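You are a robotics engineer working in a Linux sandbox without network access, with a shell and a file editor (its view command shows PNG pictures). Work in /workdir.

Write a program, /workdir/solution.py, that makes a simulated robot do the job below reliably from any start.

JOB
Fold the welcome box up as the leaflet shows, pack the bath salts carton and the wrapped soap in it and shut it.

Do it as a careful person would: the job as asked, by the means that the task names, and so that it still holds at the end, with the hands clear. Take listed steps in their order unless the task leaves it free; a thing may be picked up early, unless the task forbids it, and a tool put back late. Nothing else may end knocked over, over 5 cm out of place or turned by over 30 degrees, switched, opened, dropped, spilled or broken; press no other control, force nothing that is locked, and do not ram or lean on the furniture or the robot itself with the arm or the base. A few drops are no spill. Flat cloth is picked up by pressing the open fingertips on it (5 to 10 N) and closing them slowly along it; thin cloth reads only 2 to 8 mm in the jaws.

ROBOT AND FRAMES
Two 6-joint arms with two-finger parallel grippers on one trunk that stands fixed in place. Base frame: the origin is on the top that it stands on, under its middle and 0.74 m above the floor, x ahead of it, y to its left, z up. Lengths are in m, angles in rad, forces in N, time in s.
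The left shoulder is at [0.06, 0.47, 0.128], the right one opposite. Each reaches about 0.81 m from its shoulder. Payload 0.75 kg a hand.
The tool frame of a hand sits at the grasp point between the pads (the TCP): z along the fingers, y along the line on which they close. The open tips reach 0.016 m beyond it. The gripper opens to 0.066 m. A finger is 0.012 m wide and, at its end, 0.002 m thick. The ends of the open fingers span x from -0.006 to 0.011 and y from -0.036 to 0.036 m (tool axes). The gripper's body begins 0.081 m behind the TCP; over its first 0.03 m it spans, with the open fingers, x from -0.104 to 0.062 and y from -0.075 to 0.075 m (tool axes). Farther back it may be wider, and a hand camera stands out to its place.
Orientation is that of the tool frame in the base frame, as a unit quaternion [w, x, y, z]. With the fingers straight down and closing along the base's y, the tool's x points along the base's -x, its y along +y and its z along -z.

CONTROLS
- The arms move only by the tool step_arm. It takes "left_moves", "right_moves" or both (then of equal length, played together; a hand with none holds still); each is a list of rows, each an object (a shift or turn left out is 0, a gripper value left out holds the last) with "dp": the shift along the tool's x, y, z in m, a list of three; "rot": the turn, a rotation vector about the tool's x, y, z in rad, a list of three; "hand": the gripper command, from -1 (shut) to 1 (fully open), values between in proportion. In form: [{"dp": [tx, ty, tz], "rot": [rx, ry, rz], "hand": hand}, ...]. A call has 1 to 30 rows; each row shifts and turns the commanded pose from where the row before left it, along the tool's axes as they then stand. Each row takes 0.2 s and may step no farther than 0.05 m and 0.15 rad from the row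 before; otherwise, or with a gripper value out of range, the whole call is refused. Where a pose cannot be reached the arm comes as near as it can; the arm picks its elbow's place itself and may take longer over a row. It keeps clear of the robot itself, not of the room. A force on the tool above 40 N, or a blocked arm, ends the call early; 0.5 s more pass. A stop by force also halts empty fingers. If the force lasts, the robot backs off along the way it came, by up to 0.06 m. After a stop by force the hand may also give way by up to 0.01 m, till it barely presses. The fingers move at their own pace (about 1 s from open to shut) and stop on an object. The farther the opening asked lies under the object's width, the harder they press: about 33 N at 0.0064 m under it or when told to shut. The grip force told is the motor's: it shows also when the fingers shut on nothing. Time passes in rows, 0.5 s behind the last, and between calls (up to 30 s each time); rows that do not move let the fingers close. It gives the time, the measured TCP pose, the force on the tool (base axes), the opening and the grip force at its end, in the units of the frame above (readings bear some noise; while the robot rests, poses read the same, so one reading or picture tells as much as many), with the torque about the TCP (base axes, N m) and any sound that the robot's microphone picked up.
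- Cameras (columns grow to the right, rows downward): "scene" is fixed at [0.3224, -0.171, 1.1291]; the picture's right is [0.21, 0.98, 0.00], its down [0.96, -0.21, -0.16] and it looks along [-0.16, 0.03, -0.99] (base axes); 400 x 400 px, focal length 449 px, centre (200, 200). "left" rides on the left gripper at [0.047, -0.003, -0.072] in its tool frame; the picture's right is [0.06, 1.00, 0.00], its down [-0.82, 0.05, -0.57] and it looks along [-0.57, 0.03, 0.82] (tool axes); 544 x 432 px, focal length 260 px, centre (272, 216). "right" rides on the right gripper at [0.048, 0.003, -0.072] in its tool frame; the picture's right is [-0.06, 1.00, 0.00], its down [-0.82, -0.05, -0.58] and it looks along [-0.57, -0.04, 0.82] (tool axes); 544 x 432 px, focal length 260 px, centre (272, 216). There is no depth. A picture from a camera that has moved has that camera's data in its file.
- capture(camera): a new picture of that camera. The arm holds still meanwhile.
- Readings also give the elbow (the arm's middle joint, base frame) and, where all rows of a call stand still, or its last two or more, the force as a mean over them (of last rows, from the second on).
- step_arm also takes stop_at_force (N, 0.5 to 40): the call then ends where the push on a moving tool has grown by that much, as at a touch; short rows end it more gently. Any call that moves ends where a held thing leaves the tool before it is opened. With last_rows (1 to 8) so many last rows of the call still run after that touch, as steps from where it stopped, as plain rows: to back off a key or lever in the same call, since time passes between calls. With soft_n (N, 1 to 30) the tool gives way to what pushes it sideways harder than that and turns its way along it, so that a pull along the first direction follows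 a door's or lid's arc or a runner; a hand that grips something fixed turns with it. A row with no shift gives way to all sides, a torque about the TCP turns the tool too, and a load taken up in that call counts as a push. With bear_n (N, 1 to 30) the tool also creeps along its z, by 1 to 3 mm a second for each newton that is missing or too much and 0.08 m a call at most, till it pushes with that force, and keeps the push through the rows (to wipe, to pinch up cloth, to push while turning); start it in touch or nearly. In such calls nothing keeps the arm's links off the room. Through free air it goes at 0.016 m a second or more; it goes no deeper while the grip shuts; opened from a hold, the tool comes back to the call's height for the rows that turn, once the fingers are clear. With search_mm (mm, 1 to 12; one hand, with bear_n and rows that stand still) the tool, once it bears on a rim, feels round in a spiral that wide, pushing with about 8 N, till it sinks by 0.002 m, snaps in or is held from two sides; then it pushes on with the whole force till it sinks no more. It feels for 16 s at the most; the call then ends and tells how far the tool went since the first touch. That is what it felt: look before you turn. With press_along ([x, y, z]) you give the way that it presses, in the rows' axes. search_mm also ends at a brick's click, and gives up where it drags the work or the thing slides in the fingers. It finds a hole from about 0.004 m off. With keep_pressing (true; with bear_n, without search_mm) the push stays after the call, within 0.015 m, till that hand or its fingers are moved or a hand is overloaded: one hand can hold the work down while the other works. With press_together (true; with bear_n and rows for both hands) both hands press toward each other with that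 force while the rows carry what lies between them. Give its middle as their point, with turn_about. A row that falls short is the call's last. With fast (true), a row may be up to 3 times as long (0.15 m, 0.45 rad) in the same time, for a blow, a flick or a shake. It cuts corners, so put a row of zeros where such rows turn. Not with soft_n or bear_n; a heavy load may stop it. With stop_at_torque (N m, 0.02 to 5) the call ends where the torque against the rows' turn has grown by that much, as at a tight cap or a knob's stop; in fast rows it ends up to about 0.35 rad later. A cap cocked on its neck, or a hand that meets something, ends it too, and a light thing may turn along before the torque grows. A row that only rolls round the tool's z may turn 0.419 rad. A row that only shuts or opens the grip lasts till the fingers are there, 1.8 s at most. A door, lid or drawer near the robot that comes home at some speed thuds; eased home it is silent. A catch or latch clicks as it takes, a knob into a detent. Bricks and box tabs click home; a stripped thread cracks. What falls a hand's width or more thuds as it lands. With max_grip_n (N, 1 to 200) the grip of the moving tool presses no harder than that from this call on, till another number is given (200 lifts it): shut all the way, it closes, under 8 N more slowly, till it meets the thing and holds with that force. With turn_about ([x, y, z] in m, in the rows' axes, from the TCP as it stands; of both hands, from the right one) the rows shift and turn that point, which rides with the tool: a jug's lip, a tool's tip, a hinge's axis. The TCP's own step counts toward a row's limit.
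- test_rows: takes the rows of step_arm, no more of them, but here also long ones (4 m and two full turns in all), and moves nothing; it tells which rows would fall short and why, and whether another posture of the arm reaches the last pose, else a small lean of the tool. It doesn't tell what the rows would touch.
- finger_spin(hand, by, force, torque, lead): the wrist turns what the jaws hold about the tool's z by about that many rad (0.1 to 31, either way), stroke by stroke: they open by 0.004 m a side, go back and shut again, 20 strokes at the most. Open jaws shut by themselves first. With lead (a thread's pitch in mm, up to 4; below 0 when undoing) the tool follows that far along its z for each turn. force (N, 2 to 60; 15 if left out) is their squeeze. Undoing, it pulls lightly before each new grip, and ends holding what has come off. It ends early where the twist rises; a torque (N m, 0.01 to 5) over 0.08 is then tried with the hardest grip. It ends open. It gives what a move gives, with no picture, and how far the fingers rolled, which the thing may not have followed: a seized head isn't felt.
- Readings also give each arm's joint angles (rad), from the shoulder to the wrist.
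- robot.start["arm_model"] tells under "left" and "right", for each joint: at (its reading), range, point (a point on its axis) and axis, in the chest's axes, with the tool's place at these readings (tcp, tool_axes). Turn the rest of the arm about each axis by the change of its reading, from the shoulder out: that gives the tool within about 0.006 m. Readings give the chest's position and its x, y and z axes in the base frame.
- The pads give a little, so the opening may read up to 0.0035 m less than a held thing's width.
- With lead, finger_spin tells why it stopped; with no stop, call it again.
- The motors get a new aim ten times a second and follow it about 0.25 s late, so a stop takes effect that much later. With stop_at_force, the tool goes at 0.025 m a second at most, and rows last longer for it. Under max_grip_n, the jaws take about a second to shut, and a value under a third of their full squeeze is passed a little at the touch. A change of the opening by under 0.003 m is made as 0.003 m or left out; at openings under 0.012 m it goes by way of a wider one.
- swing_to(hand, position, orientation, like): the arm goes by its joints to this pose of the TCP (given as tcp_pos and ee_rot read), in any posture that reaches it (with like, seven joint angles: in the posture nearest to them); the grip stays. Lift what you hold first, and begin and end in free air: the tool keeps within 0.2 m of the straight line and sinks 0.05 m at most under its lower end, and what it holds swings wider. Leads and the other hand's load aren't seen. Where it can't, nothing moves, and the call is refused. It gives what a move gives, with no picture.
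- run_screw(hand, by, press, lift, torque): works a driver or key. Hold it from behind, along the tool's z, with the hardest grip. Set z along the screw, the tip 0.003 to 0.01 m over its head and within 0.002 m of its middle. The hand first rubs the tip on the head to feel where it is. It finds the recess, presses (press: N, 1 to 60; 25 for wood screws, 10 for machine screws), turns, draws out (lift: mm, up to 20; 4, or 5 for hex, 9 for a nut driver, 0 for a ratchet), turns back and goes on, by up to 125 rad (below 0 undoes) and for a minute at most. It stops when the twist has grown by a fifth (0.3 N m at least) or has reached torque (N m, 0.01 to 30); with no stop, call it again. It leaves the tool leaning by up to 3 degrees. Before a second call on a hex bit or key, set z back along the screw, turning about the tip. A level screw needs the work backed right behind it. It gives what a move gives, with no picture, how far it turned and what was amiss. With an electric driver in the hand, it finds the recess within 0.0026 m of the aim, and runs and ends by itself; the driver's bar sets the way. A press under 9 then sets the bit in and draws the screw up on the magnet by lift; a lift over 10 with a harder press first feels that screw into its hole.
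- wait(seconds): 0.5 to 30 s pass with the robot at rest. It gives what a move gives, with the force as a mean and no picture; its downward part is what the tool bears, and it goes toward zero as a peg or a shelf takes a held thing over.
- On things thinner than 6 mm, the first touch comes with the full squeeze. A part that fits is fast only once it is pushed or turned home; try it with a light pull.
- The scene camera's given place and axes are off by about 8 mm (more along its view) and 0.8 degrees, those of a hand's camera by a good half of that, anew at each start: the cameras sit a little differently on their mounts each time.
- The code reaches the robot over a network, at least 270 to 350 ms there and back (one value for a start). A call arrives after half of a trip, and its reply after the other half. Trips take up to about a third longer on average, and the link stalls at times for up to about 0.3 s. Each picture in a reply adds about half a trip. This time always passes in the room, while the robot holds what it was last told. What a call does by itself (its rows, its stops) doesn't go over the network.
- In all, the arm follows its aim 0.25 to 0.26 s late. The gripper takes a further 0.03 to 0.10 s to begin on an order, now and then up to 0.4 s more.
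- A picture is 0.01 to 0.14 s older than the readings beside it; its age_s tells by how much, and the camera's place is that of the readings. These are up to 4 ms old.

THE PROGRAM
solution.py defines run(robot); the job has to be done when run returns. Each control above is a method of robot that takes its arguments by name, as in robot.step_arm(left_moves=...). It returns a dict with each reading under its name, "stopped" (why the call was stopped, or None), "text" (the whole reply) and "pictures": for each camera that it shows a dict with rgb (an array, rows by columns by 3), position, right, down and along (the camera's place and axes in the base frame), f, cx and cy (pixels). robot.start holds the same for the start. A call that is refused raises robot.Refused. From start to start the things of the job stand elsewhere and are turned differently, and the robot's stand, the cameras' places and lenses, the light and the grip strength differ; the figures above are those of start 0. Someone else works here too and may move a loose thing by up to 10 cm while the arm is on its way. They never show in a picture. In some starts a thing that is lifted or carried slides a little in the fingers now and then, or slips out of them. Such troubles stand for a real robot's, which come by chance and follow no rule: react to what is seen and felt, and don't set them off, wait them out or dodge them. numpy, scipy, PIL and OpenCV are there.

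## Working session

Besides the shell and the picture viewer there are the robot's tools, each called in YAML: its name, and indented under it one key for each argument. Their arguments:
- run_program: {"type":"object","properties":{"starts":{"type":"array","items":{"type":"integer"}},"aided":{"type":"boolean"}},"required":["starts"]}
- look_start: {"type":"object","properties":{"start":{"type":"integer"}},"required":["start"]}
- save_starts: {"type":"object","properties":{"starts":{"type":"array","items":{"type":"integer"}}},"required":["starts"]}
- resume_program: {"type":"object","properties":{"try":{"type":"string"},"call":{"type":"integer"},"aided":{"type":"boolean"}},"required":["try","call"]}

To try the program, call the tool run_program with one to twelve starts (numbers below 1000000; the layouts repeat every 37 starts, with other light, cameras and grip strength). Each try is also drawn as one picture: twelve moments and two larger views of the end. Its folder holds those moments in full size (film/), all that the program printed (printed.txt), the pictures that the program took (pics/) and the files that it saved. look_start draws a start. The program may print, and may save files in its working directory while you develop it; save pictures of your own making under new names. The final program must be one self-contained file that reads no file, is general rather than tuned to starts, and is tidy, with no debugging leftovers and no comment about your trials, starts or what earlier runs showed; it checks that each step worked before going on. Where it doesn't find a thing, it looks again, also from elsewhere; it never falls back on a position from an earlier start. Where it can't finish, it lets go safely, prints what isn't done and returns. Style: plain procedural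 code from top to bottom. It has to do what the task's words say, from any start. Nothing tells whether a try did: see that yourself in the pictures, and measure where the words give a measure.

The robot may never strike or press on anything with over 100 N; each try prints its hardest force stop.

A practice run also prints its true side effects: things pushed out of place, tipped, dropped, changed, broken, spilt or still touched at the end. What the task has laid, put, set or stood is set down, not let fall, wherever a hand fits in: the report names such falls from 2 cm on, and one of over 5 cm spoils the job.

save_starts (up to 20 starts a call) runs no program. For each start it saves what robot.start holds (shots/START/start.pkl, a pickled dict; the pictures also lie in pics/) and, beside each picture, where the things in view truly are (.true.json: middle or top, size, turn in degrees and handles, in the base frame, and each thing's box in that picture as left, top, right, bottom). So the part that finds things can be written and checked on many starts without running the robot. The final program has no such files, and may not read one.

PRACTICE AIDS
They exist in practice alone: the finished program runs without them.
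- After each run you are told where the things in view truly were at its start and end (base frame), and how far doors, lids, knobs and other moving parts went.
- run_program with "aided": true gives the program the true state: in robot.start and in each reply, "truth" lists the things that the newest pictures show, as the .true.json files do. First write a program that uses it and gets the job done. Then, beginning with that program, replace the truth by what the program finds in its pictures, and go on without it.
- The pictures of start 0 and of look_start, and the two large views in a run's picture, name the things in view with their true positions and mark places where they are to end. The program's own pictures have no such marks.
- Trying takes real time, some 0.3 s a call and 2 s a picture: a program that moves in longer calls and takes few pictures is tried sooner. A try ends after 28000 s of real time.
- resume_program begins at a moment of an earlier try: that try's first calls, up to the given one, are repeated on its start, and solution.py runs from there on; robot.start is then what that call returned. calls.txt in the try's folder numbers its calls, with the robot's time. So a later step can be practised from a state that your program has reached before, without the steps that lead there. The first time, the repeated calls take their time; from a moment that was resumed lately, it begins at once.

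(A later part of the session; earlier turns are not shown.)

```bash
cd /workdir; cp solution.py old/solution_088.py; cp -r src old/src_088; wc -l src/*; cat src/main.py; grep -n "^def " src/steps.py src/setup.py src/vision.py
```

```text
  136 src/kin.py
   19 src/main.py
   81 src/model.py
  379 src/motion.py
   93 src/setup.py
  908 src/steps.py
  109 src/track.py
  337 src/vision.py
 2062 total


def undone():
    tray = all(map(latched, HANDS))
    parts = [("folding the box up", tray)] + [("packing the " + name, tray and packed(name, 0.03)) for name in ITEMS]
    return [part for part, done in parts + [("shutting the box", tray and lid_down())] if not done]


def run(robot):
    try:
        raise_arms(robot)
        get_ready()
        do_job(Counter())
    except (Trouble, robot.Refused) as trouble:
        print("Giving up: %s." % trouble)
    for clear_off in (let_go_both, rest_both):
        with suppress(Trouble, robot.Refused):
            clear_off()
    print("Not done: %s." % ", ".join(undone()) if undone() else "The box is folded, packed and shut.")
src/steps.py:14:def side_of(hand):
src/steps.py:18:def sided(name, hand):
src/steps.py:22:def latched(hand):
src/steps.py:26:def begun(hand):
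src/steps.py:30:def state(pose=HERE, **angles):
src/steps.py:34:def sweep(start, end, step=10):
src/steps.py:38:def leaning(place, side, lean, azimuth, roll=0, point=TIP):
src/steps.py:45:def plan(hand, options, states, gap, box=None, things=None):
src/steps.py:52:def watch(hand):
src/steps.py:65:def look(worked=()):
src/steps.py:85:def approach(hand, options, states, gap):
src/steps.py:97:def follow(hand, poses, step=0.015):
src/steps.py:101:def work_card(hand, way):
src/steps.py:113:def pinches(panel, spots, states):
src/steps.py:127:def pinch(hand, panel, spots, states, gap=0.04):
src/steps.py:136:def holding(hand, states):
src/steps.py:141:def lead(hand, states):
src/steps.py:146:def let_set(seconds=2):
src/steps.py:151:def let_go(hand):
src/steps.py:168:def let_go_both():
src/steps.py:173:def presses(hand, spots, azimuths, leans=(20, 30, 39)):
src/steps.py:180:def hold_down(hand, states, leans=(30, 20)):
src/steps.py:196:def station():
src/steps.py:202:def away_from(goal, distance, turn):
src/steps.py:207:def card_room(poses, angles, all_lifted=False):
src/steps.py:215:def front_spots(hand, leans=range(-20, 50, 10)):
src/steps.py:220:def overhang(box, hand):
src/steps.py:224:def rising():
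src/steps.py:228:def edge_place():
src/steps.py:247:def slide(goal):
src/steps.py:262:def raise_front():
src/steps.py:274:def tipping():
src/steps.py:280:def back_presses(hand):
src/steps.py:284:def tipping_ease(box, hand):
src/steps.py:294:def route_to(goal):
src/steps.py:308:def tipping_place():
src/steps.py:329:def carry(goal):
src/steps.py:353:def steer(hand, goal):
src/steps.py:364:def fold_back():
src/steps.py:396:def pushing(panel, side, angles, first, last, face=-1):
src/steps.py:407:def push_over(hand, panel, bend, touches, behind=0.0, farther=()):
src/steps.py:428:def square_front(hand):
src/steps.py:436:def straighten_front(hand):
src/steps.py:443:def fold_front_ear(hand):
src/steps.py:457:def fold_back_ear(hand):
src/steps.py:478:def side_pose(side, tilt, out, height, lean=0, gap=0, y=-13):
src/steps.py:483:def rolls(hand):
src/steps.py:489:def hold_back_wall(hand):
src/steps.py:500:def square_back_wall(hand):
src/steps.py:508:def lean_lid_back(hand):
src/steps.py:523:def press_till_click(hand, most):
src/steps.py:529:def press_tabs_home(hand):
src/steps.py:541:def fold_side(hand):
src/steps.py:590:def packed(name, slack=0.0):
src/steps.py:598:def find_item(name):
src/steps.py:603:def lifted(pose, height):
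src/steps.py:608:def routes_to(name, goals):
src/steps.py:631:def carries(name, routes):
src/steps.py:642:def gripping(hand):
src/steps.py:646:def reach_for(name, goals):
src/steps.py:669:def put(name, goals):
src/steps.py:698:def set_aside(name, near, kept_clear):
src/steps.py:709:def clear_way(poses):
src/steps.py:722:def free_item(name):
src/steps.py:735:def pack(name):
src/steps.py:748:def lid_down():
src/steps.py:752:def fold_wing(hand):
src/steps.py:766:def fold_tuck(hand):
src/steps.py:779:def squeeze_wing(hand):
src/steps.py:801:def closing(side, flip, tilt):
src/steps.py:821:def shut_lid(hand):
src/steps.py:838:def next_step(tries):
src/steps.py:888:def do_job(tries):
src/setup.py:8:def raise_arms(robot):
src/setup.py:19:def overview():
src/setup.py:24:def look_round():
src/setup.py:32:def map_room():
src/setup.py:40:def note_clutter(views):
src/setup.py:52:def note_item(views, name, enough=0.28):
src/setup.py:62:def survey(views):
src/setup.py:86:def get_ready():
src/vision.py:9:def camera_pose(picture):
src/vision.py:14:def nudge(values):
src/vision.py:18:def project(view, points):
src/vision.py:23:def sample(image, pixels):
src/vision.py:28:def blur(image, sigma):
src/vision.py:32:def slopes(image):
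src/vision.py:36:def clear_of_robot(view):
src/vision.py:54:def lens_pose(view):
src/vision.py:61:def make_view(camera, picture):
src/vision.py:71:def take_view(camera):
src/vision.py:75:def take_views():
src/vision.py:79:def plane(centre, half, cell):
src/vision.py:89:def from_map(table_map, points):
src/vision.py:93:def inland(points):
src/vision.py:98:def colours(view):
src/vision.py:118:def share(views, colour, points):
src/vision.py:125:def on_table(x, y, yaw):
src/vision.py:129:def yaw_of(T):
src/vision.py:133:def flat_pose(T):
src/vision.py:137:def placed(poses, points):
src/vision.py:144:def search(score, centre, half, step, rounds):
src/vision.py:157:def on_blank(points):
src/vision.py:166:def find_blank(views, centre, half):
src/vision.py:181:def leaflet_points(across, up):
src/vision.py:186:def find_leaflet(views, facing):
src/vision.py:201:def find_table_edge(views, facing):
src/vision.py:214:def item_map(view, colour):
src/vision.py:224:def find_block(views, colour, size, near, reach, barred=None):
src/vision.py:245:def twist(T):
src/vision.py:249:def normals_in(view, points, along):
src/vision.py:255:def fit_outline(view, box):
src/vision.py:289:def set_calibration(values):
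src/vision.py:297:def calibrate(views, fits):
src/vision.py:321:def viewpoints(hand, count):
```

View /workdir/runs/089_start298/film.png

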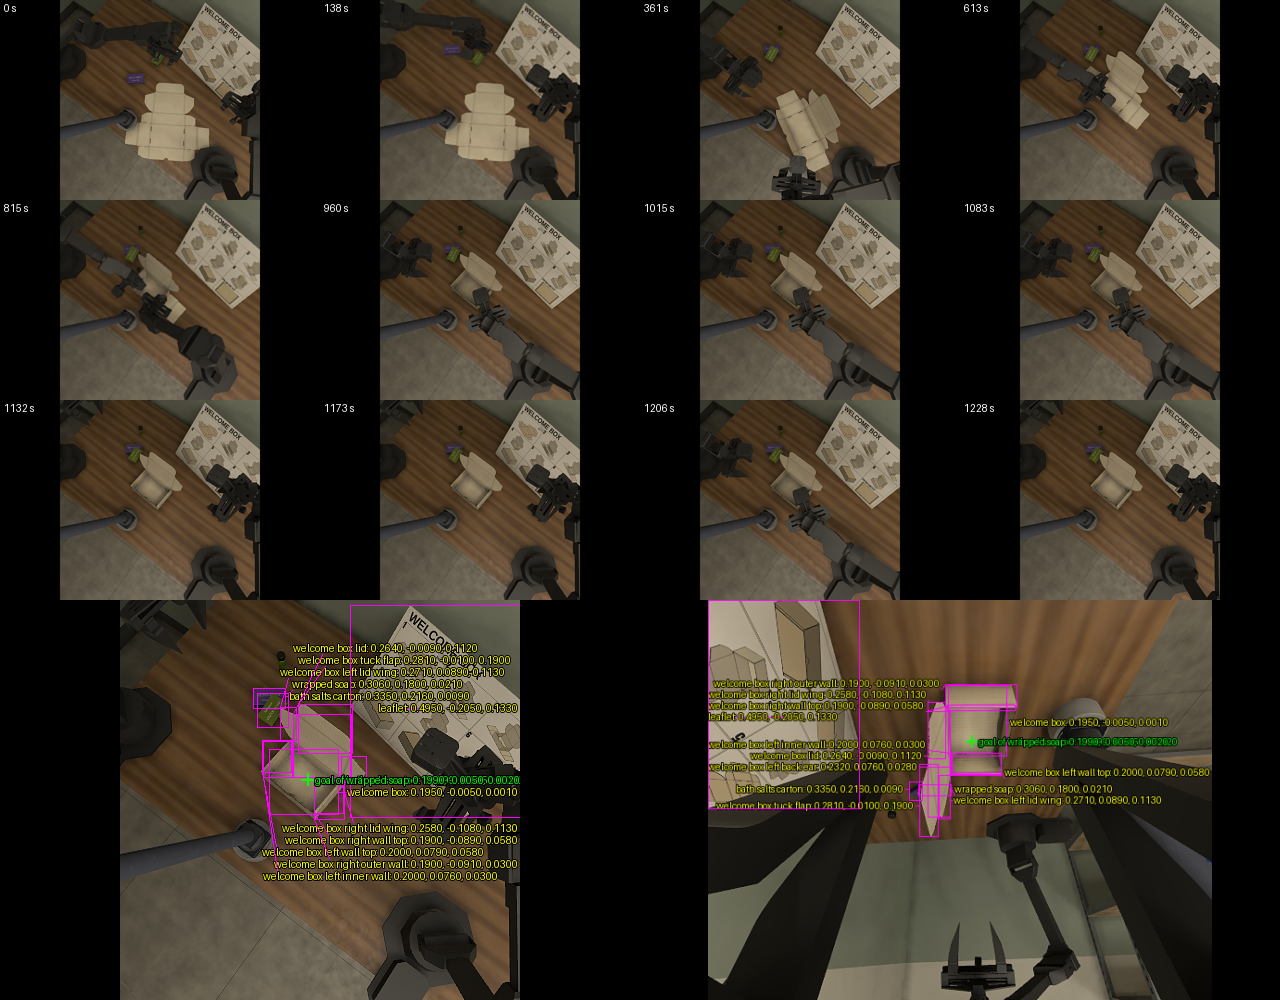

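```bash
cd /workdir; sed -n 1,100p src/steps.py; sed -n 148,172p src/steps.py; sed -n 583,750p src/steps.py; sed -n 836,910p src/steps.py
```

```text
# ---------------------------------------------------------------- handling the card
# A state is a pose of the box, taken from where it now lies, with its fold angles.
# The poses of a way are in the box's frame. Each hand works at the end of the box that is nearer to it.

HEEL = np.array([0.0085, 0, 0.016])
NARROW = 0.002
HERE = np.eye(4)
SIDE_WALL = ("outer", "rim", "inner")
EARS = ("front ear", "back ear")


def side_of(hand):
    return 1 if (hand == "left") == (world["facing"] > 0) else -1


def sided(name, hand):
    return name + ("+" if side_of(hand) > 0 else "-")


def latched(hand):
    return world["tabs"][hand] >= 2


def begun(hand):
    return world["angles"][sided("outer", hand)] > 25


def state(pose=HERE, **angles):
    return pose, dict(world["angles"], **angles)


def sweep(start, end, step=10):
    return np.linspace(start, end, int(abs(end - start) / step) + 2)


def leaning(place, side, lean, azimuth, roll=0, point=TIP):
    """The tool standing on a place and leaning out over one end of the box."""
    out = np.array([side * cos(azimuth), sin(azimuth), 0])
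    z = -out * sin(lean) - EZ * cos(lean)
    return tool_pose(place, z, rot(z * np.radians(side * roll)) @ (out * cos(lean) - EZ * sin(lean)), point)


def plan(hand, options, states, gap, box=None, things=None):
    box = world["box"] if box is None else box
    return best_way(hand, [(cost, box @ np.array(poses), label) for cost, poses, label in options],
                    [box_points(box @ pose, angles) for pose, angles in states], gap,
                    surroundings(hand) if things is None else things)


def watch(hand):
    """Bring the hand to where its camera has the box in view."""
    side, options = side_of(hand), []
    for azimuth, far in product((-30, -15, 0, 20), (0.17, 0.22, 0.28)):
        place = [side * far * cos(azimuth), far * sin(azimuth), 0.13 + far / 2]
        options.append((0.004 * abs(azimuth + 30) + far, [leaning(place, side, 25, azimuth)], None))
    _, Q, _ = plan(hand, options, [state()], FULL_GAP, things=surroundings(hand) + [0, 0, 0, 0.02])
    try:
        travel(hand, REST[hand] if Q is None else Q[0])
    except Trouble:
        rest(hand)


def look(worked=()):
    """Measure the box's place and folds; those just worked on may have come to any angle."""
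    for hand in HANDS:
        if not arms[hand]["at work"]:
            watch(hand)
    fixed = {sided(name, hand) for hand in HANDS for name in SIDE_WALL + EARS if latched(hand)}
    world["angles"].update(dict.fromkeys(fixed, 90.0))
    doubts = {name: 100 if name in worked else 15 for name, angle in world["angles"].items()
              if name not in fixed and (angle or name in worked)}
    views, expected = take_views(), world["angles"]
    for attempt in range(4):
        if attempt == 2:
            views, world["angles"] = views[:2] + overview(), expected
            seek_box(views)
        fit_box(views, dict.fromkeys(doubts, 100) if attempt == 3 else doubts)
        if agreement(views) > (0.53, 0.42, 0.5, 0.33)[attempt]:
            return views
    raise Trouble("the box is not in sight")


def approach(hand, options, states, gap):
    """Bring the hand to the start of the best way and see that the box is still there; gives the way's label."""
    _, Q, label = plan(hand, options, states, gap)
    if Q is None:
        raise NoRoom("no room for the %s hand" % hand)
    travel(hand, Q[0], gap)
    if not arms[other(hand)]["at work"] and agreement([take_view(other(hand)), take_view("scene")]) < 0.25:
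        raise Trouble("the box is no longer where it was")
    arms[hand]["at work"] = True
    return label


def follow(hand, poses, step=0.015):
    move(hand, [world["box"] @ T for T in poses], step)


    act("wait", seconds=seconds)


def let_go(hand):
    """Ease off, open and draw back; a stop on the way is no reason to stay."""
    arm = arms[hand]
    for _ in range(3):
        if not arm["at work"]:
            return
        with suppress(Trouble):
            if arm["push"].any():
                move(hand, [shifted(aim(hand), z=0 if "holds" in arm else 0.004)], 0.002, push=np.zeros(3))
            if arm.pop("holds", None):
                set_gap(hand, max(arm["gap"], 0.032))
            move(hand, [drawn_back(aim(hand), 0.055)], 0.02)
            arm["at work"] = False
    if arm["at work"]:
        raise Trouble("the %s hand cannot get clear" % hand)


def let_go_both():
    for hand in sorted(HANDS, key=lambda hand: arms[hand]["push"].any()):
        let_go(hand)



# ---------------------------------------------------------------- the carton and the soap

SEATS = {SALTS: (-0.03, 0.004), SOAP: (0.032, 0.004)}
OVER_WALL = 0.078


def packed(name, slack=0.0):
    """Whether an item lies in the box, clear of where the wings and the tuck flap go."""
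    if name not in world["items"]:
        return False
    corners = apply(inv(world["box"]) @ world["items"][name], block_corners(item_block(name)))
    return (abs(corners[:, :2] - [0, 0.005]) - slack < [0.07, 0.055]).all()


def find_item(name):
    if not any(note_item(views, name) for views in look_round()):
        raise Trouble("the %s is not in sight" % name)


def lifted(pose, height):
    """Higher up, and a little away from the lid."""
    return shifted(pose, *world["box"][:3, :3] @ [0, -0.1 * height, height])


def routes_to(name, goals):
    """Free routes (cost, poses) for an item to any of the goals (cost, pose), the lower the better."""
    start, routes = world["items"][name], []
    things = np.r_[scenery(), item_balls(name), balls(box_points(world["box"], world["angles"]))]
    side = np.sign((inv(world["box"]) @ start)[0, 3])

    def room(poses):
        return min(block_distance(pose, item_block(name), things) for pose in poses)

    for (cost, goal), turn, low in product(goals, (0, np.pi), (0.032, OVER_WALL)):
        end = goal @ frame(rz(turn))
        above = lifted(end, OVER_WALL)
        ways = [(0, [lifted(end, low)])]
        for far, forward_by in ((0.18, 0.02), (0.26, 0.02), (0.2, 0.05)):
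            beside = shifted(end, *world["box"][:3, :3] @ [side * far, -forward_by, 0])
            ways.append((far / 3, [shifted(beside, z=low), shifted(beside, z=OVER_WALL), above]))
        for extra, stops in ways:
            way = lines([shifted(start, z=low)] + stops, 0.025)
            if room(way) > min(0.01, room([start, above]) - 0.005):
                routes.append((cost + extra + 3 * low + 0.002 * len(way), [start, *way, end]))
    return routes


def carries(name, routes):
    """Ways to take an item by its long sides and carry it along one of the routes."""
    options = []
    for cost, route in routes:
        poses = np.array([shifted(route[0], z=0.07), *route, lifted(route[-1], OVER_WALL)])
        for lean, flip in product((0, -5, 5, -12, 12, -20, 20), (1, -1)):
            grasp = tool_pose([-0.006 * np.sign(lean), 0, 0.005 - ITEMS[name][2] / 2], [sin(lean), 0, -cos(lean)], flip * EX)
            options.append((cost + 0.004 * abs(lean), poses @ grasp, (grasp, route)))
    return options


def gripping(hand):
    return link["reply"][hand + "_grasp_force"] > 4


def reach_for(name, goals):
    """Bring a hand over an item that it can carry to a goal; gives the hand, the item's pose, the grasp and the route."""
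    size, card = ITEMS[name], box_points(HERE, world["angles"])
    lid = balls(apply(world["box"], card[card[:, 2] > 0.062] * [1.2, 1, 1]))
    for _ in range(2):
        start, options = world["items"][name], carries(name, routes_to(name, goals))
        rest_both()
        ways = {hand: best_way(hand, options, [apply(world["box"], card)], size[1], np.r_[surroundings(hand, name), lid])
                for hand in HANDS}
        hand = max(HANDS, key=lambda hand: ways[hand][0])
        _, Q, label = ways[hand]
        if Q is None:
            raise NoRoom("no room to pick up the %s" % name)
        travel(hand, Q[0])
        world["items"][name], fit = find_block([take_view(hand), take_view("scene")], name, size, start, 0.03)
        if fit < 0.3:
            break
        if abs(yaw_of(inv(start) @ world["items"][name])) < 0.25:
            return hand, world["items"].pop(name), *label
    del world["items"][name]
    raise Trouble("the %s is no longer where it was" % name)


def put(name, goals):
    """Pick an item up, carry it low, and set it down at one of the goals."""
    (hand, seen, grasp, route), size = reach_for(name, goals), ITEMS[name]
    arms[hand]["at work"] = True
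    move(hand, [shifted(seen, z=0.04) @ grasp, shifted(seen, z=0.025) @ grasp])
    free = felt_force(hand)[2]
    move(hand, [shifted(seen, z=0.008) @ grasp], 0.004)
    if felt_force(hand)[2] - free > 7:
        raise Trouble("the %s hand came down on the %s" % (hand, name))
    move(hand, [seen @ grasp])
    set_gap(hand, size[1] - 0.005)
    if not gripping(hand) or felt_gap(hand) > size[1] + 0.004:
        set_gap(hand, FULL_GAP)
        raise Trouble("the %s hand missed the %s" % (hand, name))
    try:
        move(hand, [pose @ grasp for pose in route[1:-1] + [shifted(route[-1], z=0.01)]], 0.026)
    except Trouble:
        if gripping(hand):
            reached = np.argmin([np.linalg.norm(pose @ grasp - aim(hand)) for pose in route])
            move(hand, [pose @ grasp for pose in route[reached::-1]])
            set_gap(hand, FULL_GAP)
        raise
    move(hand, [route[-1] @ grasp], 0.003)
    set_gap(hand, size[1] + 0.006)
    move(hand, [lifted(route[-1], OVER_WALL) @ grasp])
    arms[hand]["at work"] = False
    world["items"][name] = shifted(on_table(*flat_pose(route[-1])), z=size[2] / 2)


def set_aside(name, near, kept_clear):
    """Lay an item down within easy reach, close to a pose and away from the given balls."""
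    places = plane(near[:2, 3], 0.36, 0.03).reshape(-1, 3) + EZ * ITEMS[name][2] / 2
    things = np.r_[scenery(), item_balls(name), kept_clear]
    reach = cdist(places[:, :2], [SHOULDER[hand][:2] for hand in HANDS]).min(1)
    free = (cdist(places, things[:, :3]) - things[:, 3]).min(1) > 0.075
    free &= (inland(places) > 0.08) & (abs(reach - 0.33) < 0.12) & (abs(places[:, 1]) < 0.42)
    goals = [(np.linalg.norm(place - near[:3, 3]), frame(near[:3, :3], place)) for place in places[free]]
    put(name, sorted(goals, key=lambda goal: goal[0])[:12:3])


def clear_way(poses):
    """Set aside an item that lies where the card goes along these poses or on to the station; tells if there was one."""
    if all(map(latched, HANDS)):
        return False
    blank = box_points(HERE, dict(world["angles"], front=0))[::3] * [1.15, 1, 0]
    swept = balls(np.concatenate([apply(pose, blank) for pose in lines(poses + [station()], 0.03)]))
    for name, pose in world["items"].items():
        if block_distance(pose, item_block(name), swept) < 0.012:
            set_aside(name, pose, swept[::2])
            return True
    return False


def free_item(name):
    """Make room round an item that the box hems in: lean the lid back, or move the box away and fetch the item out."""
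    hand = HANDS[int(world["items"][name][1, 3] < 0)]
    if world["angles"]["lid"] + world["angles"]["back"] > 81:
        hold_down(other(hand), [state()])
        lean_lid_back(hand)
    elif not away_from(station(), 0.05, 15):
        carry(station() @ frame(p=(-0.1 * side_of(hand), 0, 0)))
    else:
        set_aside(name, station() @ on_table(0.22 * side_of(hand), 0, np.pi / 2), balls(box_points(station(), world["angles"])))
        carry(station())


def pack(name):
    """Lay an item at a free end of the box."""
    x, y = SEATS[name]
    z = CARD + ITEMS[name][2] / 2 + 0.002
    seats = [world["box"] @ frame(ry(-np.sign(at) * 0.08) @ rz(np.pi / 2), (at, y, z)) for at in (x, -x)]
    try:
        put(name, [(0, max(seats, key=lambda seat: min(block_distance(seat, item_block(name), item_balls(name)), 0.008)))])
    except NoRoom:
        free_item(name)


# ---------------------------------------------------------------- the lid

def lid_down():
    return world["angles"]["lid"] + world["angles"]["back"] > 176

# ---------------------------------------------------------------- the job

def next_step(tries):
    """The first thing that is not yet as the leaflet shows it: its name, what it changes, its step and argument."""
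    angles = world["angles"]

    def short(fold, good, enough):
        return angles[fold] < (good if tries[fold] < 2 else enough)

    def in_turn(name, right_first=False):
        return HANDS[(tries[name] + right_first) % 2]

    tray = all(map(latched, HANDS))
    if tray and lid_down():
        return None
    for name in ITEMS:
        if name not in world["items"] and (tray or tries[name + " found"] < 2):
            return name + " found", [], find_item, name
        if tray and not packed(name, 0.006 * (tries[name + " packed"] - 1)):
            return name + " packed", [name], pack, name
    ears_flat = max(angles[sided(ear, hand)] for ear in EARS for hand in HANDS) < 30
    if angles["front"] < 30 and ears_flat:
        return "front wall up", ["front"], raise_front
    if angles["back"] < 50 and ears_flat:
        return "back wall up", ["front", "back"], fold_back
    if away_from(station(), *((0.008, 3) if world.get("cramped") else (0.025, 8))) and angles["lid"] < 30:
        return "box between the arms", [], carry, station()
    if short("front", 82, 60) and ears_flat:
        return "front", ["front"], square_front, in_turn("front", world["box"][1, 3] < -0.008)
    for hand in HANDS:
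        for ear, step in zip(EARS, (fold_front_ear, fold_back_ear)):
            if short(sided(ear, hand), 72, 62) and all(latched(each) or not begun(each) for each in HANDS):
                return sided(ear, hand), [sided(ear, hand)], step, hand
    askew = abs(angles["front"] - 88) > 3 and not any(map(latched, HANDS))
    if askew and tries["front square"] < 2 + tries[sided("side wall", "left")]:
        return "front square", ["front"], straighten_front, next(filter(begun, HANDS), in_turn("front square"))
    for hand in HANDS:
        folds = [sided(name, hand) for name in SIDE_WALL]
        if not latched(hand):
            standing = angles[folds[0]] > 83 and not world.get("pressed")
            return sided("side wall", hand), folds, press_tabs_home if standing else fold_side, hand
    for hand in HANDS:
        if angles[sided("wing", hand)] < 55:
            return sided("wing crease", hand), [sided("wing", hand), "lid"], fold_wing, hand
    if short("tuck", 55, 40):
        return "tuck", ["tuck", "lid"], fold_tuck, in_turn("tuck")
    for hand in HANDS:
        if short(sided("wing", hand), 89, 84) or not tries[sided("wing", hand)]:
            return sided("wing", hand), [sided("wing", hand), "lid"], squeeze_wing, hand
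    return "lid shut", ["lid"], shut_lid, in_turn("lid shut")


def do_job(tries):
    while step := next_step(tries):
        name, changed, action, *arguments = step
        tries[name] += 1
        if tries[name] > (14 if name.endswith("wall up") else 7):
            raise Trouble("the step '%s' keeps failing" % name)
        aboard = {item: inv(world["box"]) @ pose for item, pose in world["items"].items()
                  if tries[item + " packed"] and packed(item, 0.03) and item not in changed}
        try:
            world["cramped"] = False
            action(*arguments)
        except Trouble as trouble:
            print("%s: %s" % (name, trouble))
            world["cramped"] = isinstance(trouble, NoRoom)
        let_go_both()
        views = look(changed)
        for item in list(world["items"]):
            if item in aboard:
                world["items"][item] = world["box"] @ aboard[item]
            if not note_item(views, item, 0.55 if item in aboard else 0.28) and item in changed:
                del world["items"][item]
```

```bash
cd /workdir; cat src/setup.py; sed -n 96,166p src/vision.py; sed -n 212,244p src/vision.py; cat exp/dev4.py; cat mk.sh fin.sh ed.py rs.py d3.py dr.sh lg.sh
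```

```text
# ---------------------------------------------------------------- getting ready

BOTTLE = np.array([0.02, 0.02, 0.036])


def raise_arms(robot):
    link.update(robot=robot, reply=robot.start)
    for hand in HANDS:
        take_up_pose(hand)
        tool = shifted(read_pose(robot.start, hand), *SHOULDER[hand])
        arms[hand]["lens"] = inv(tool) @ camera_pose(robot.start["pictures"][hand])
    for hand in HANDS:
        swing(hand, raised(arms[hand]["aim"], 0.12))
        swing(hand, REST[hand])


def overview():
    rest_both()
    return take_views()


def look_round():
    """Views from the resting poses, and then with the arms turned to either side."""
    for turn in (0, 0.5, -0.5):
        for hand in HANDS:
            travel(hand, raised(REST[hand], 0.15 * abs(turn)) + np.sign(SHOULDER[hand][1]) * turn * np.eye(6)[0])
        yield take_views()


def map_room():
    """Note how far each place on the table is from the robot's feet, and from the clutter."""
    places = TABLE[..., :2].reshape(-1, 2)
    groups = [things[things[:, 2] < 0.06] for things in (FIXTURES, world["clutter"])]
    rooms = [(cdist(places, low[:, :2]) - low[:, 3]).min(1) for low in groups]
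    world["room"] = np.stack(rooms, 1).reshape(*TABLE.shape[:2], 2).astype(np.float32)


def note_clutter(views):
    """Find the leaflet (in the first three views) and the shampoo bottle, which are to stay where they are."""
    face = leaflet_points(np.linspace(-1, 1, 21), np.linspace(0, 1, 12))
    foot = leaflet_points((-1, 1), np.linspace(0, 2, 12)) * [1, 1, 0]
    world["clutter"] = balls(apply(find_leaflet(views[:3], world["facing"]), np.r_[face, foot]), 0.008)
    soap, _ = find_block(views, SOAP, ITEMS[SOAP], frame(p=(*MIDDLE, ITEMS[SOAP][2] / 2)), 0.45)
    bottle, fit = find_block(views, SOAP, BOTTLE, frame(p=(*MIDDLE, BOTTLE[2] / 2)), 0.45, soap[:3, 3])
    if fit > 0.25:
        world["clutter"] = np.r_[world["clutter"], balls(apply(bottle, [(0, 0, -0.01), (0, 0, 0.025)]), 0.022)]
    map_room()


def note_item(views, name, enough=0.28):
    """See whether an item is still where it was, else where it is now; tells whether it is in sight."""
    size, known = ITEMS[name], world["items"].get(name)
    near, reach = ((*MIDDLE, 0), 0.45) if known is None else (flat_pose(known), 0.14)
    seen, fit = find_block(views, name, size, shifted(on_table(*near), z=size[2] / 2), reach)
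    if fit > enough and (known is None or np.linalg.norm((seen - known)[:3] @ [0.03, 0, 0, 1]) > 0.016):
        world["items"][name] = seen
    return fit > enough


def survey(views):
    """Find the blank, calibrate both arms on it, and find what else is on the table."""
    world["box"], fit = find_blank(views, (*MIDDLE, 0), (0.3, 0.4, np.pi))
    if fit < 0.2:
        raise Trouble("the flat box is not in sight")
    world["facing"] = 0.0 if world["box"][0, 1] > 0 else np.pi
    note_clutter(views)
    near, views = flat_pose(world["box"]), []
    for hand in HANDS:
        rest(other(hand))
        for q in viewpoints(hand, 8):
            travel(hand, q)
            views.append(take_view(hand))
    views = overview() + views
    calibrate(views, [fit_outline(view, find_blank([view], near, (0.08, 0.08, 0.2))[0]) for view in views])
    if (calibrate(views, [fit_outline(view, world["box"]) for view in views]) > 5).sum() > 3:
        raise Trouble("the views of the flat box do not agree")
    world["edge"] = find_table_edge(views, world["facing"])
    world["table"] = sorted([world["edge"], world["edge"] + 2 * np.cos(world["facing"])])
    note_clutter(views)
    for name in ITEMS:
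        note_item(views[:3], name)


def get_ready():
    for views in look_round():
        try:
            return survey(views)
        except Trouble as trouble:
            print("looking round: %s" % trouble)
            set_calibration(np.zeros((7, 6)))
    raise Trouble("the flat box could not be made out")


def colours(view):
    """Which pixels show what, judged by their tint and brightness against the wooden top."""
    if "colours" not in view:
        r, g, b = np.log(blur(view["rgb"], 0.7) + 2).transpose(2, 0, 1)
        tone = np.dstack([r - g, g - b, g])
        if view["camera"] not in wood_tones:
            pixels = project(view, plane(MIDDLE, 0.45, 0.008))
            seen = sample(tone, pixels)[sample(view["clear"], pixels) > 0.99]
            wood_tones[view["camera"]] = np.median(seen[seen[:, 0] > np.percentile(seen[:, 0], 95) - 0.12], 0)
        red, yellow, light = (tone - wood_tones[view["camera"]]).transpose(2, 0, 1)
        masks = {"anything": 1,
                 "wood": (red - 0.45 * yellow > -0.05) & (abs(yellow) < 0.25),
                 "card": (abs(red + 0.21) < 0.1) & (abs(yellow + 0.22) < 0.16) & (light > 0.45),
                 "paper": (red < -0.12) & (yellow < 0) & (light > 0.5),
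                 SALTS: (red - 0.45 * yellow > -0.06) & (yellow < -0.42) & (light > -1.2),
                 SOAP: (yellow - 2 * red > 0.7) & (red < -0.2) & (light > -1.5)}
        view["colours"] = {name: mask * view["clear"] for name, mask in masks.items()}
    return view["colours"]


def share(views, colour, points):
    """How much of the views that see each point show this colour there."""
    pixels = [project(view, points) for view in views]
    seen = sum(sample(view["clear"], at) for view, at in zip(views, pixels))
    return sum(sample(colours(view)[colour], at) for view, at in zip(views, pixels)) / np.maximum(seen, 1)


def on_table(x, y, yaw):
    return frame(rz(yaw), (x, y, 0))


def yaw_of(T):
    return np.arctan2(T[1, 0], T[0, 0])


def flat_pose(T):
    return np.array([*T[:2, 3], yaw_of(T)])


def placed(poses, points):
    """The points as they lie at each of the poses (x, y, yaw)."""
    c, s = np.cos(poses[:, 2:]), np.sin(poses[:, 2:])
    x, y, z = points.T
    return np.dstack([poses[:, :1] + c * x - s * y, poses[:, 1:2] + s * x + c * y, z + 0 * c])


def search(score, centre, half, step, rounds):
    """The best of a grid of values round a centre, and of ever finer grids round that."""
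    best, half, step = np.array([centre, half, step], float)
    for _ in range(rounds):
        axes = [c + s * np.arange(-round(h / s), round(h / s) + 1) for c, h, s in zip(best, half, step)]
        grid = np.stack(np.meshgrid(*axes), -1).reshape(-1, len(best))
        scores = np.concatenate([score(part) for part in np.array_split(grid, len(grid) // 1000 + 1)])
        best, half, step = grid[scores.argmax()], np.minimum(half, step), step / 2
    return best, scores.max()


# ---------------------------------------------------------------- finding things on the table

def on_blank(points):
    return np.any([inside(panel["outline"], points) for panel in PANELS.values()], 0)


OUTWARD = np.cross(EDGES["along"], EZ)
FREE_EDGE = ~EDGES["creased"] & ~np.any([inside(panel["outline"], EDGES["place"] + 0.003 * OUTWARD) & (EDGES["panel"] != k)
                                         for k, panel in enumerate(PANELS.values())], 0)


def find_blank(views, centre, half):


def item_map(view, colour):
    """For each pixel: whether it shows this colour or the ground, and whether neither robot nor raised card hides it."""
    clear, masks = view["clear"].copy(), colours(view)
    for name, F in panel_frames(world["angles"]).items():
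        corners = apply(world["box"] @ F, np.pad(PANELS[name]["outline"], ((0, 0), (0, 1))))
        if corners[:, 2].max() > 0.02:
            cv2.fillPoly(clear, [project(view, np.maximum(corners, (-np.inf, -np.inf, 0.02))).astype(np.int32)], 0)
    return np.dstack([(masks[colour] - np.maximum(masks["wood"], masks["card"])) * clear, clear])


def find_block(views, colour, size, near, reach, barred=None):
    """The pose of a block of this colour and size within reach of a pose, and how well it fits, up to 1."""
    rim = np.array([(u, v) for u in np.linspace(-1, 1, 5) for v in np.linspace(-1, 1, 4) if 1 in (abs(u), abs(v))])
    rings = np.array([(*spot, z) for offset in (-0.007, -0.002, 0.002, 0.007) for z in (-size[2] / 2, size[2] / 2)
                      for spot in rim * (size[:2] / 2 + offset)])
    maps = [item_map(view, colour) for view in views]

    def score(poses):
        points = apply(near, placed(poses, rings))
        sums = sum(sample(image, project(view, points)) for view, image in zip(views, maps))
        shown = (sums[..., 0] / np.maximum(sums[..., 1], 1)).reshape(len(poses), 4, 2, -1)
        inner, outer = shown[:, :2].mean((1, 2, 3)), shown[:, 2:].min(2).mean((1, 2))
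        allowed = barred is None or np.linalg.norm(points.mean(1) - barred, axis=1) > 0.05
        return np.minimum(inner, (inner - outer) / 2) * allowed

    pose, fit = search(score, (0, 0, 0), (reach, reach, 1.4), (0.014, 0.014, 0.47), 5)
    return near @ on_table(*pose), fit


# ---------------------------------------------------------------- calibrating on the flat blank



# ================= dev harness
import resource,builtins,pickle,time,traceback,sys
np.set_printoptions(precision=3,suppress=True,linewidth=200,legacy='1.25')
LOG=[];D={'n':0,'truth':{},'pics':0}
def log(*a):
    with open('log.txt','a') as f: builtins.print(D['n'],*a,file=f)
TN={'front':'front wall','back':'back wall','lid':'lid','tuck':'tuck flap'}
for s_,n_ in (('+','right'),('-','left')):
    TN.update({'front ear'+s_:n_+' front ear','back ear'+s_:n_+' back ear','wing'+s_:n_+' lid wing','outer'+s_:n_+' outer wall','rim'+s_:n_+' wall top','inner'+s_:n_+' inner wall'})
def note(r):
    for t in r.get('truth',[]) or []: D['truth'][t['name'].replace('welcome box ','')]=dict(t,n=D['n'])
def snapshot(full=True): return pickle.loads(pickle.dumps({'world':{k:v for k,v in world.items() if k!='room'},'arms':arms,'mounts':mounts,'bases':bases}))
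class Proxy:
    def __init__(s,robot): s.r=robot;s.Refused=robot.Refused;s.start=robot.start;note(robot.start)
    def __getattr__(s,name):
        def call(**kw):
            try: r=getattr(s.r,name)(**kw)
            except s.Refused as e: D['n']+=1;log('REFUSED',name,str(e)[:100]);raise
            D['n']+=1
            if name=='capture':
                note(r);cam=kw['camera'];pic=r['pictures'][cam];D['pics']+=1
                LOG.append({'kind':'pic','tag':D.get('tag',''),'n':D['n'],'cam':cam,'pic':dict(pic,rgb=cv2.imencode('.jpg',pic['rgb'],[1,96,cv2.IMWRITE_JPEG_SAMPLING_FACTOR,cv2.IMWRITE_JPEG_SAMPLING_FACTOR_444])[1].ravel()),'truth':r.get('truth'),'r':{k:v for k,v in link['reply'].items() if k not in('pictures','truth')},**snapshot()})
            else:
                extra=[l for l in r['text'].split('\n') if not l.startswith(('left_','right_','chest','time','left joints','right joints','stops so far'))]
                if extra: log('  !',[e[:90] for e in extra])
                for h in HANDS:
                    if (h+'_moves' in kw or kw.get('hand')==h) and np.linalg.norm(np.array(r[h+'_contact_force'])+arms[h]['push'])>14: log('  FORCE',h,r[h+'_contact_force'])
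                LOG.append({'kind':'move','n':D['n'],'name':name,'r':{k:v for k,v in r.items() if k not in('pictures','truth','text')},'aim':{h:arms[h].get('aim') for h in HANDS}})
            return r
        return call
def where(): return ' '.join(f.name for f in traceback.extract_tb(sys.exc_info()[2]))+' '+repr(sys.exc_info()[1])
SH=lambda k:k.replace('front ear','fe').replace('back ear','be').replace('outer','o').replace('inner','i').replace('rim','r').replace('wing','w').replace('front','F').replace('back','B').replace('lid','L').replace('tuck','T')
def true_box():
    b=D['truth'].get('welcome box');return None if b is None else on_table(*b['centre'][:2],np.radians(b['yaw']))
def report(views,worked=()):
    B=true_box();a=world['angles'];s='  look %.2f (%.0f,%.0f,%.0f)'%(agreement(views),*world['box'][:2,3]*1000,np.degrees(yaw_of(world['box'])))
    if B is not None and 'OFF' in D:
        E=inv(D['OFF']@B)@world['box'];s+=' err(%.0f,%.0f,%.0f)'%(*E[:2,3]*1000,np.degrees(yaw_of(E)))
    for k in NAMES[1:]:
        t=D['truth'].get(TN[k]);fresh=t is not None and t['n']>=D['n']-3
        if k in worked or abs(a[k]-D.get('last',{}).get(k,0))>4 or fresh and abs(t['now']-a[k])>4: s+=' %s=%.0f'%(SH(k),a[k])+('/%.0f'%t['now'] if fresh else '')
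    D['last']=dict(a);log(s)
STOP=lambda s,tries:tries[s[0]]>=(12 if "up" in s[0] else 5)
STATE=None
def instrument():
    global look,next_step,print,get_ready
    _look=look;_next=next_step;_ready=get_ready
    def look(worked=(),*a,**k):
        v=_look(worked,*a,**k);report(v,worked);return v
    def next_step(tries):
        LOG.append({'kind':'step','n':D['n'],'tries':dict(tries),'wood':dict(wood_tones),'OFF':D.get('OFF'),**snapshot()})
        s=_next(tries);D['tag']=s[0] if s else 'end';LOG[-1]['tag']=D['tag']
        log('#%d'%(sum(l['kind']=='step' for l in LOG)-1),D['tag'],*[x for x in (s or [])[3:] if isinstance(x,str)],'t=%.0f cpu=%.0f p%d'%(link['reply']['time'],time.process_time(),D['pics']),*(['mem',resource.getrusage(0).ru_maxrss//1000] if not s else []))
        if s and (STOP(s,tries)): raise KeyboardInterrupt
        return s
    def print(*a): builtins.print(*a);log('  PRINT',*a,where()[:-len(repr(sys.exc_info()[1]))] if sys.exc_info()[0] else '')
    def get_ready():
        _ready();B=true_box()
        if B is not None: D['OFF']=world['box']@inv(B)
        log('ready',flat_pose(world['box']),'edge %.3f'%world['edge'],{k[0]:flat_pose(v) for k,v in world['items'].items()})
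def run(robot):
    open('log.txt','w').close();robot=Proxy(robot);instrument()
    try:
        if STATE:
            import base64,zlib
            S=pickle.loads(zlib.decompress(base64.b64decode(STATE)));link.update(robot=robot,reply=robot.start);D['n']=S['n']
            if S['OFF'] is not None: D['OFF']=S['OFF']
            world.update(S['world']);mounts.update(S['mounts']);bases.update(S['bases']);wood_tones.update(S['wood'])
            for h in HANDS: arms[h].update(S['arms'][h])
            map_room()
            act('wait',seconds=0.5)
            main(Counter(S['tries']))
        else:
            raise_arms(robot);get_ready();main(Counter())
    except KeyboardInterrupt: log('stopped')
    except Exception: log(traceback.format_exc()[-700:])
    finally: pickle.dump(LOG,open('log.pkl','wb'))
def main(tries): do_job(tries)
#!/bin/bash
cat src/kin.py src/model.py src/motion.py src/vision.py src/track.py src/setup.py src/steps.py exp/dev4.py "$@" > solution.py
#!/bin/bash
cat src/kin.py src/model.py src/motion.py src/vision.py src/track.py src/setup.py src/steps.py src/main.py > solution.py
def sub(path,a,b):
    s=open(path).read();assert s.count(a)>=1,(path,a);open(path,'w').write(s.replace(a,b,1))
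def cut(path,a,b,new):
    s=open(path).read();i=s.index(a);j=s.index(b,i+1) if b else len(s);open(path,'w').write(s[:i]+new+s[j:])
# rs.py RUNGLOB step -> exp/state.py ; prints the call to resume at
import sys,pickle,glob,zlib,base64
d=glob.glob('runs/'+sys.argv[1]+'*')[0];L=[l for l in pickle.load(open(d+'/log.pkl','rb')) if l['kind']=='step'];S=L[int(sys.argv[2])]
open('exp/state.py','w').write('\nSTATE=%r\n'%base64.b64encode(zlib.compress(pickle.dumps(S))));print(d,S['tag'],'call',S['n'])
__name__='x';exec(open('dry.py').read())
def at_step(run,k):
    S=[l for l in pickle.load(open(glob.glob('runs/'+run+'*')[0]+'/log.pkl','rb')) if l['kind']=='step'][k]
    layout(0);world.clear();world.update(S['world']);map_room()
    for h in HANDS: arms[h].update(offset=S['arms'][h]['offset'],aim=S['arms'][h]['aim'],sent=chain(S['arms'][h]['aim']))
    link['reply']=link['robot'].reply();return Counter(S['tries'])
exec(sys.argv[1])
#!/bin/bash
export OMP_NUM_THREADS=1 OPENBLAS_NUM_THREADS=1; st=$1; shift; echo $@ | xargs -n 1 -P 2 python3 dry.py $st 2>&1 | cut -c1-230
#!/bin/bash
# lg.sh RUNPREFIX [lines]
r=${1:-$(ls runs | tail -1 | cut -c1-3)}; for d in runs/$r*; do echo "== $d"; cut -c1-220 $d/log.txt | tail -${2:-80}; done
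```

```bash
cd /workdir; ls runs/089_start298/pics/*.png | xargs -n1 basename | tr '\n' ' '; echo; grep -n -i "stop\|thud" runs/089_start298/calls.txt | cut -c1-200; sed -n 1,5p runs/089_start298/calls.txt | cut -c1-300
```

```text
000_left.png 000_right.png 000_scene.png 008_left.png 009_right.png 011_scene.png 013_left.png 019_left.png 021_left.png 023_left.png 027_left.png 031_left.png 035_left.png 038_left.png 043_right.png 047_right.png 051_right.png 054_right.png 062_right.png 065_right.png 067_right.png 069_right.png 075_left.png 076_right.png 077_scene.png 083_left.png 084_scene.png 098_left.png 099_right.png 100_scene.png 104_left.png 105_scene.png 117_left.png 119_right.png 120_scene.png 122_left.png 123_right.png 124_scene.png 126_left.png 127_right.png 128_scene.png 131_left.png 132_scene.png 151_left.png 152_right.png 153_scene.png 164_left.png 165_scene.png 180_left.png 181_right.png 182_scene.png 188_left.png 190_scene.png 204_left.png 205_right.png 206_scene.png 210_left.png 211_scene.png 244_left.png 245_right.png 246_scene.png 252_left.png 253_scene.png 267_left.png 268_right.png 269_scene.png 276_left.png 277_scene.png 291_left.png 292_right.png 293_scene.png 296_right.png 297_scene.png 329_left.png 330_right.png 331_scene.png 334_left.png 335_scene.png 362_left.png 363_right.png 364_scene.png 367_left.png 368_scene.png 393_left.png 394_right.png 395_scene.png 400_right.png 401_scene.png 411_left.png 412_right.png 413_scene.png 416_right.png 417_scene.png 444_left.png 445_right.png 446_scene.png 449_right.png 450_scene.png 476_left.png 477_right.png 478_scene.png 482_left.png 483_scene.png 496_left.png 497_right.png 498_scene.png 544_left.png 545_right.png 546_scene.png 550_right.png 551_scene.png 604_left.png 605_right.png 606_scene.png 611_left.png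 612_scene.png 619_left.png 620_right.png 621_scene.png 625_left.png 626_right.png 627_scene.png 631_left.png 632_right.png 633_scene.png 638_left.png 639_scene.png 648_left.png 649_right.png 650_scene.png 654_left.png 655_right.png 656_scene.png 660_left.png 661_right.png 662_scene.png 667_left.png 668_scene.png 677_left.png 678_right.png 679_scene.png 683_left.png 684_right.png 685_scene.png 689_left.png 690_right.png 691_scene.png 696_left.png 697_scene.png 706_left.png 707_right.png 708_scene.png 712_left.png 713_right.png 714_scene.png 718_left.png 719_right.png 720_scene.png 725_left.png 726_scene.png 735_left.png 736_right.png 737_scene.png 741_left.png 742_right.png 743_scene.png 747_left.png 748_right.png 749_scene.png 754_left.png 755_scene.png 764_left.png 765_right.png 766_scene.png 770_left.png 771_right.png 772_scene.png 776_left.png 777_right.png 778_scene.png 783_left.png 784_scene.png 793_left.png 794_right.png 795_scene.png 799_left.png 800_right.png 801_scene.png 805_left.png 806_right.png 807_scene.png 
1 1.6 s swing_to
2 3.3 s swing_to
3 5.0 s swing_to
4 6.4 s swing_to
5 7.9 s swing_to
```

```bash
cd /workdir; cat > pm.py <<'E'
import sys,glob
from PIL import Image,ImageDraw
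d=glob.glob('runs/'+sys.argv[1])[0];cols=int(sys.argv[2]);ids=sys.argv[3:]
W=Image.new('RGB',(544*cols,432*((len(ids)+cols-1)//cols)))
for i,n in enumerate(ids):
    p=glob.glob(d+'/pics/%03d_*.png'%int(n))[0];im=Image.open(p).convert('RGB');ImageDraw.Draw(im).text((4,4),p.split('/')[-1],fill=(255,255,0));W.paste(im,(544*(i%cols),432*(i//cols)))
W.save('v/a.png')
E
python3 pm.py 089_start298 3 104 117 611 619 638 783; cp v/a.png v/b.png;  ls runs/089_start308/pics/*.png | xargs -n1 basename | sed 's/.png//' | tail -95 | tr '\n' ' '
```

```text
551_left 552_right 553_scene 558_right 559_scene 565_left 566_right 567_scene 572_left 573_right 574_scene 577_left 578_right 579_scene 584_right 585_scene 591_left 592_right 593_scene 596_left 597_right 598_scene 601_left 602_right 603_scene 608_right 609_scene 615_left 616_right 617_scene 620_left 621_right 622_scene 625_left 626_right 627_scene 632_right 633_scene 638_right 639_scene 645_left 646_right 647_scene 652_left 653_right 654_scene 657_left 658_right 659_scene 664_right 665_scene 671_left 672_right 673_scene 676_left 677_right 678_scene 681_left 682_right 683_scene 687_right 688_scene 702_left 703_right 704_scene 707_left 708_scene 728_left 729_right 730_scene 733_right 734_scene 754_left 755_right 756_scene 759_left 760_scene 788_left 789_right 790_scene 794_left 795_scene 833_left 834_right 835_scene 840_right 841_scene 878_left 879_right 880_scene 884_left 885_scene 923_left 924_right 925_scene 
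```

View /workdir/v/b.png

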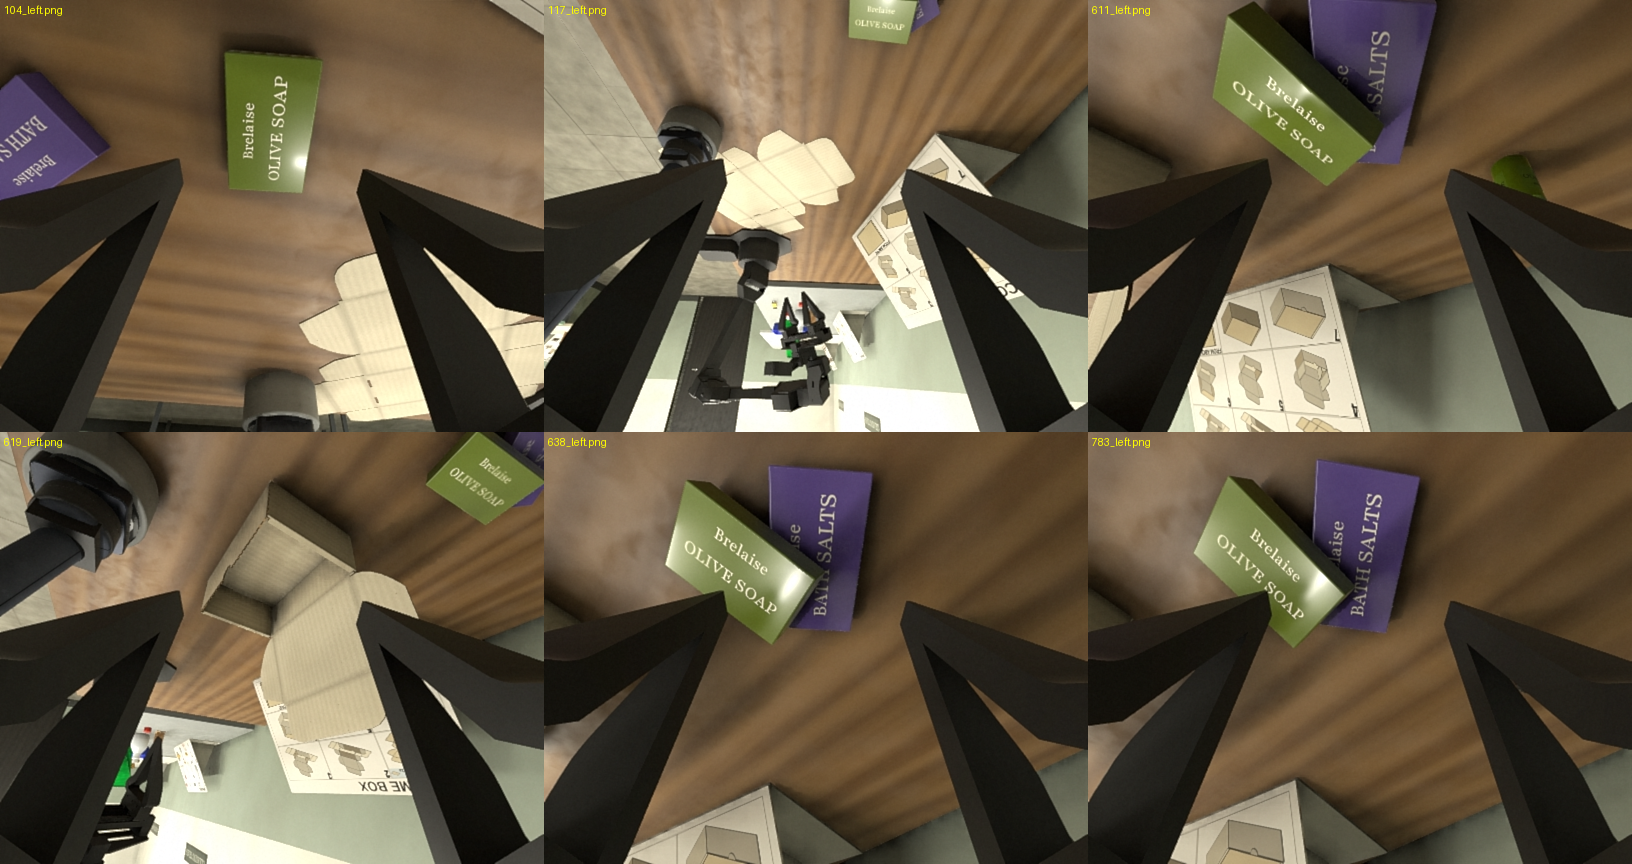

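```bash
cd /workdir; python3 pm.py 089_start308 3 551 552 553 558 559 565 566 584 608 632 638 687;  ls runs/089_start306/pics/*.png | xargs -n1 basename | sed 's/.png//' | tail -95 | tr '\n' ' '
```

```text
472_left 473_right 474_scene 481_left 482_scene 496_left 497_right 498_scene 544_left 545_right 546_scene 551_right 552_scene 562_left 563_right 564_scene 568_right 569_scene 614_left 615_right 616_scene 622_left 623_scene 634_left 635_right 636_scene 641_left 642_right 643_scene 648_left 649_right 650_scene 656_left 657_scene 670_left 671_right 672_scene 678_left 679_scene 694_left 695_right 696_scene 703_left 704_scene 713_left 714_right 715_scene 723_left 724_scene 732_left 733_scene 742_left 743_right 744_scene 748_left 749_right 750_scene 754_left 755_right 756_scene 763_left 764_right 765_scene 769_left 770_scene 780_left 781_right 782_scene 786_left 787_scene 811_left 812_right 813_scene 816_right 817_scene 840_left 841_right 842_scene 846_left 847_scene 872_left 873_right 874_scene 880_left 881_scene 921_left 922_right 923_scene 926_right 927_scene 964_left 965_right 966_scene 972_left 973_scene 
```

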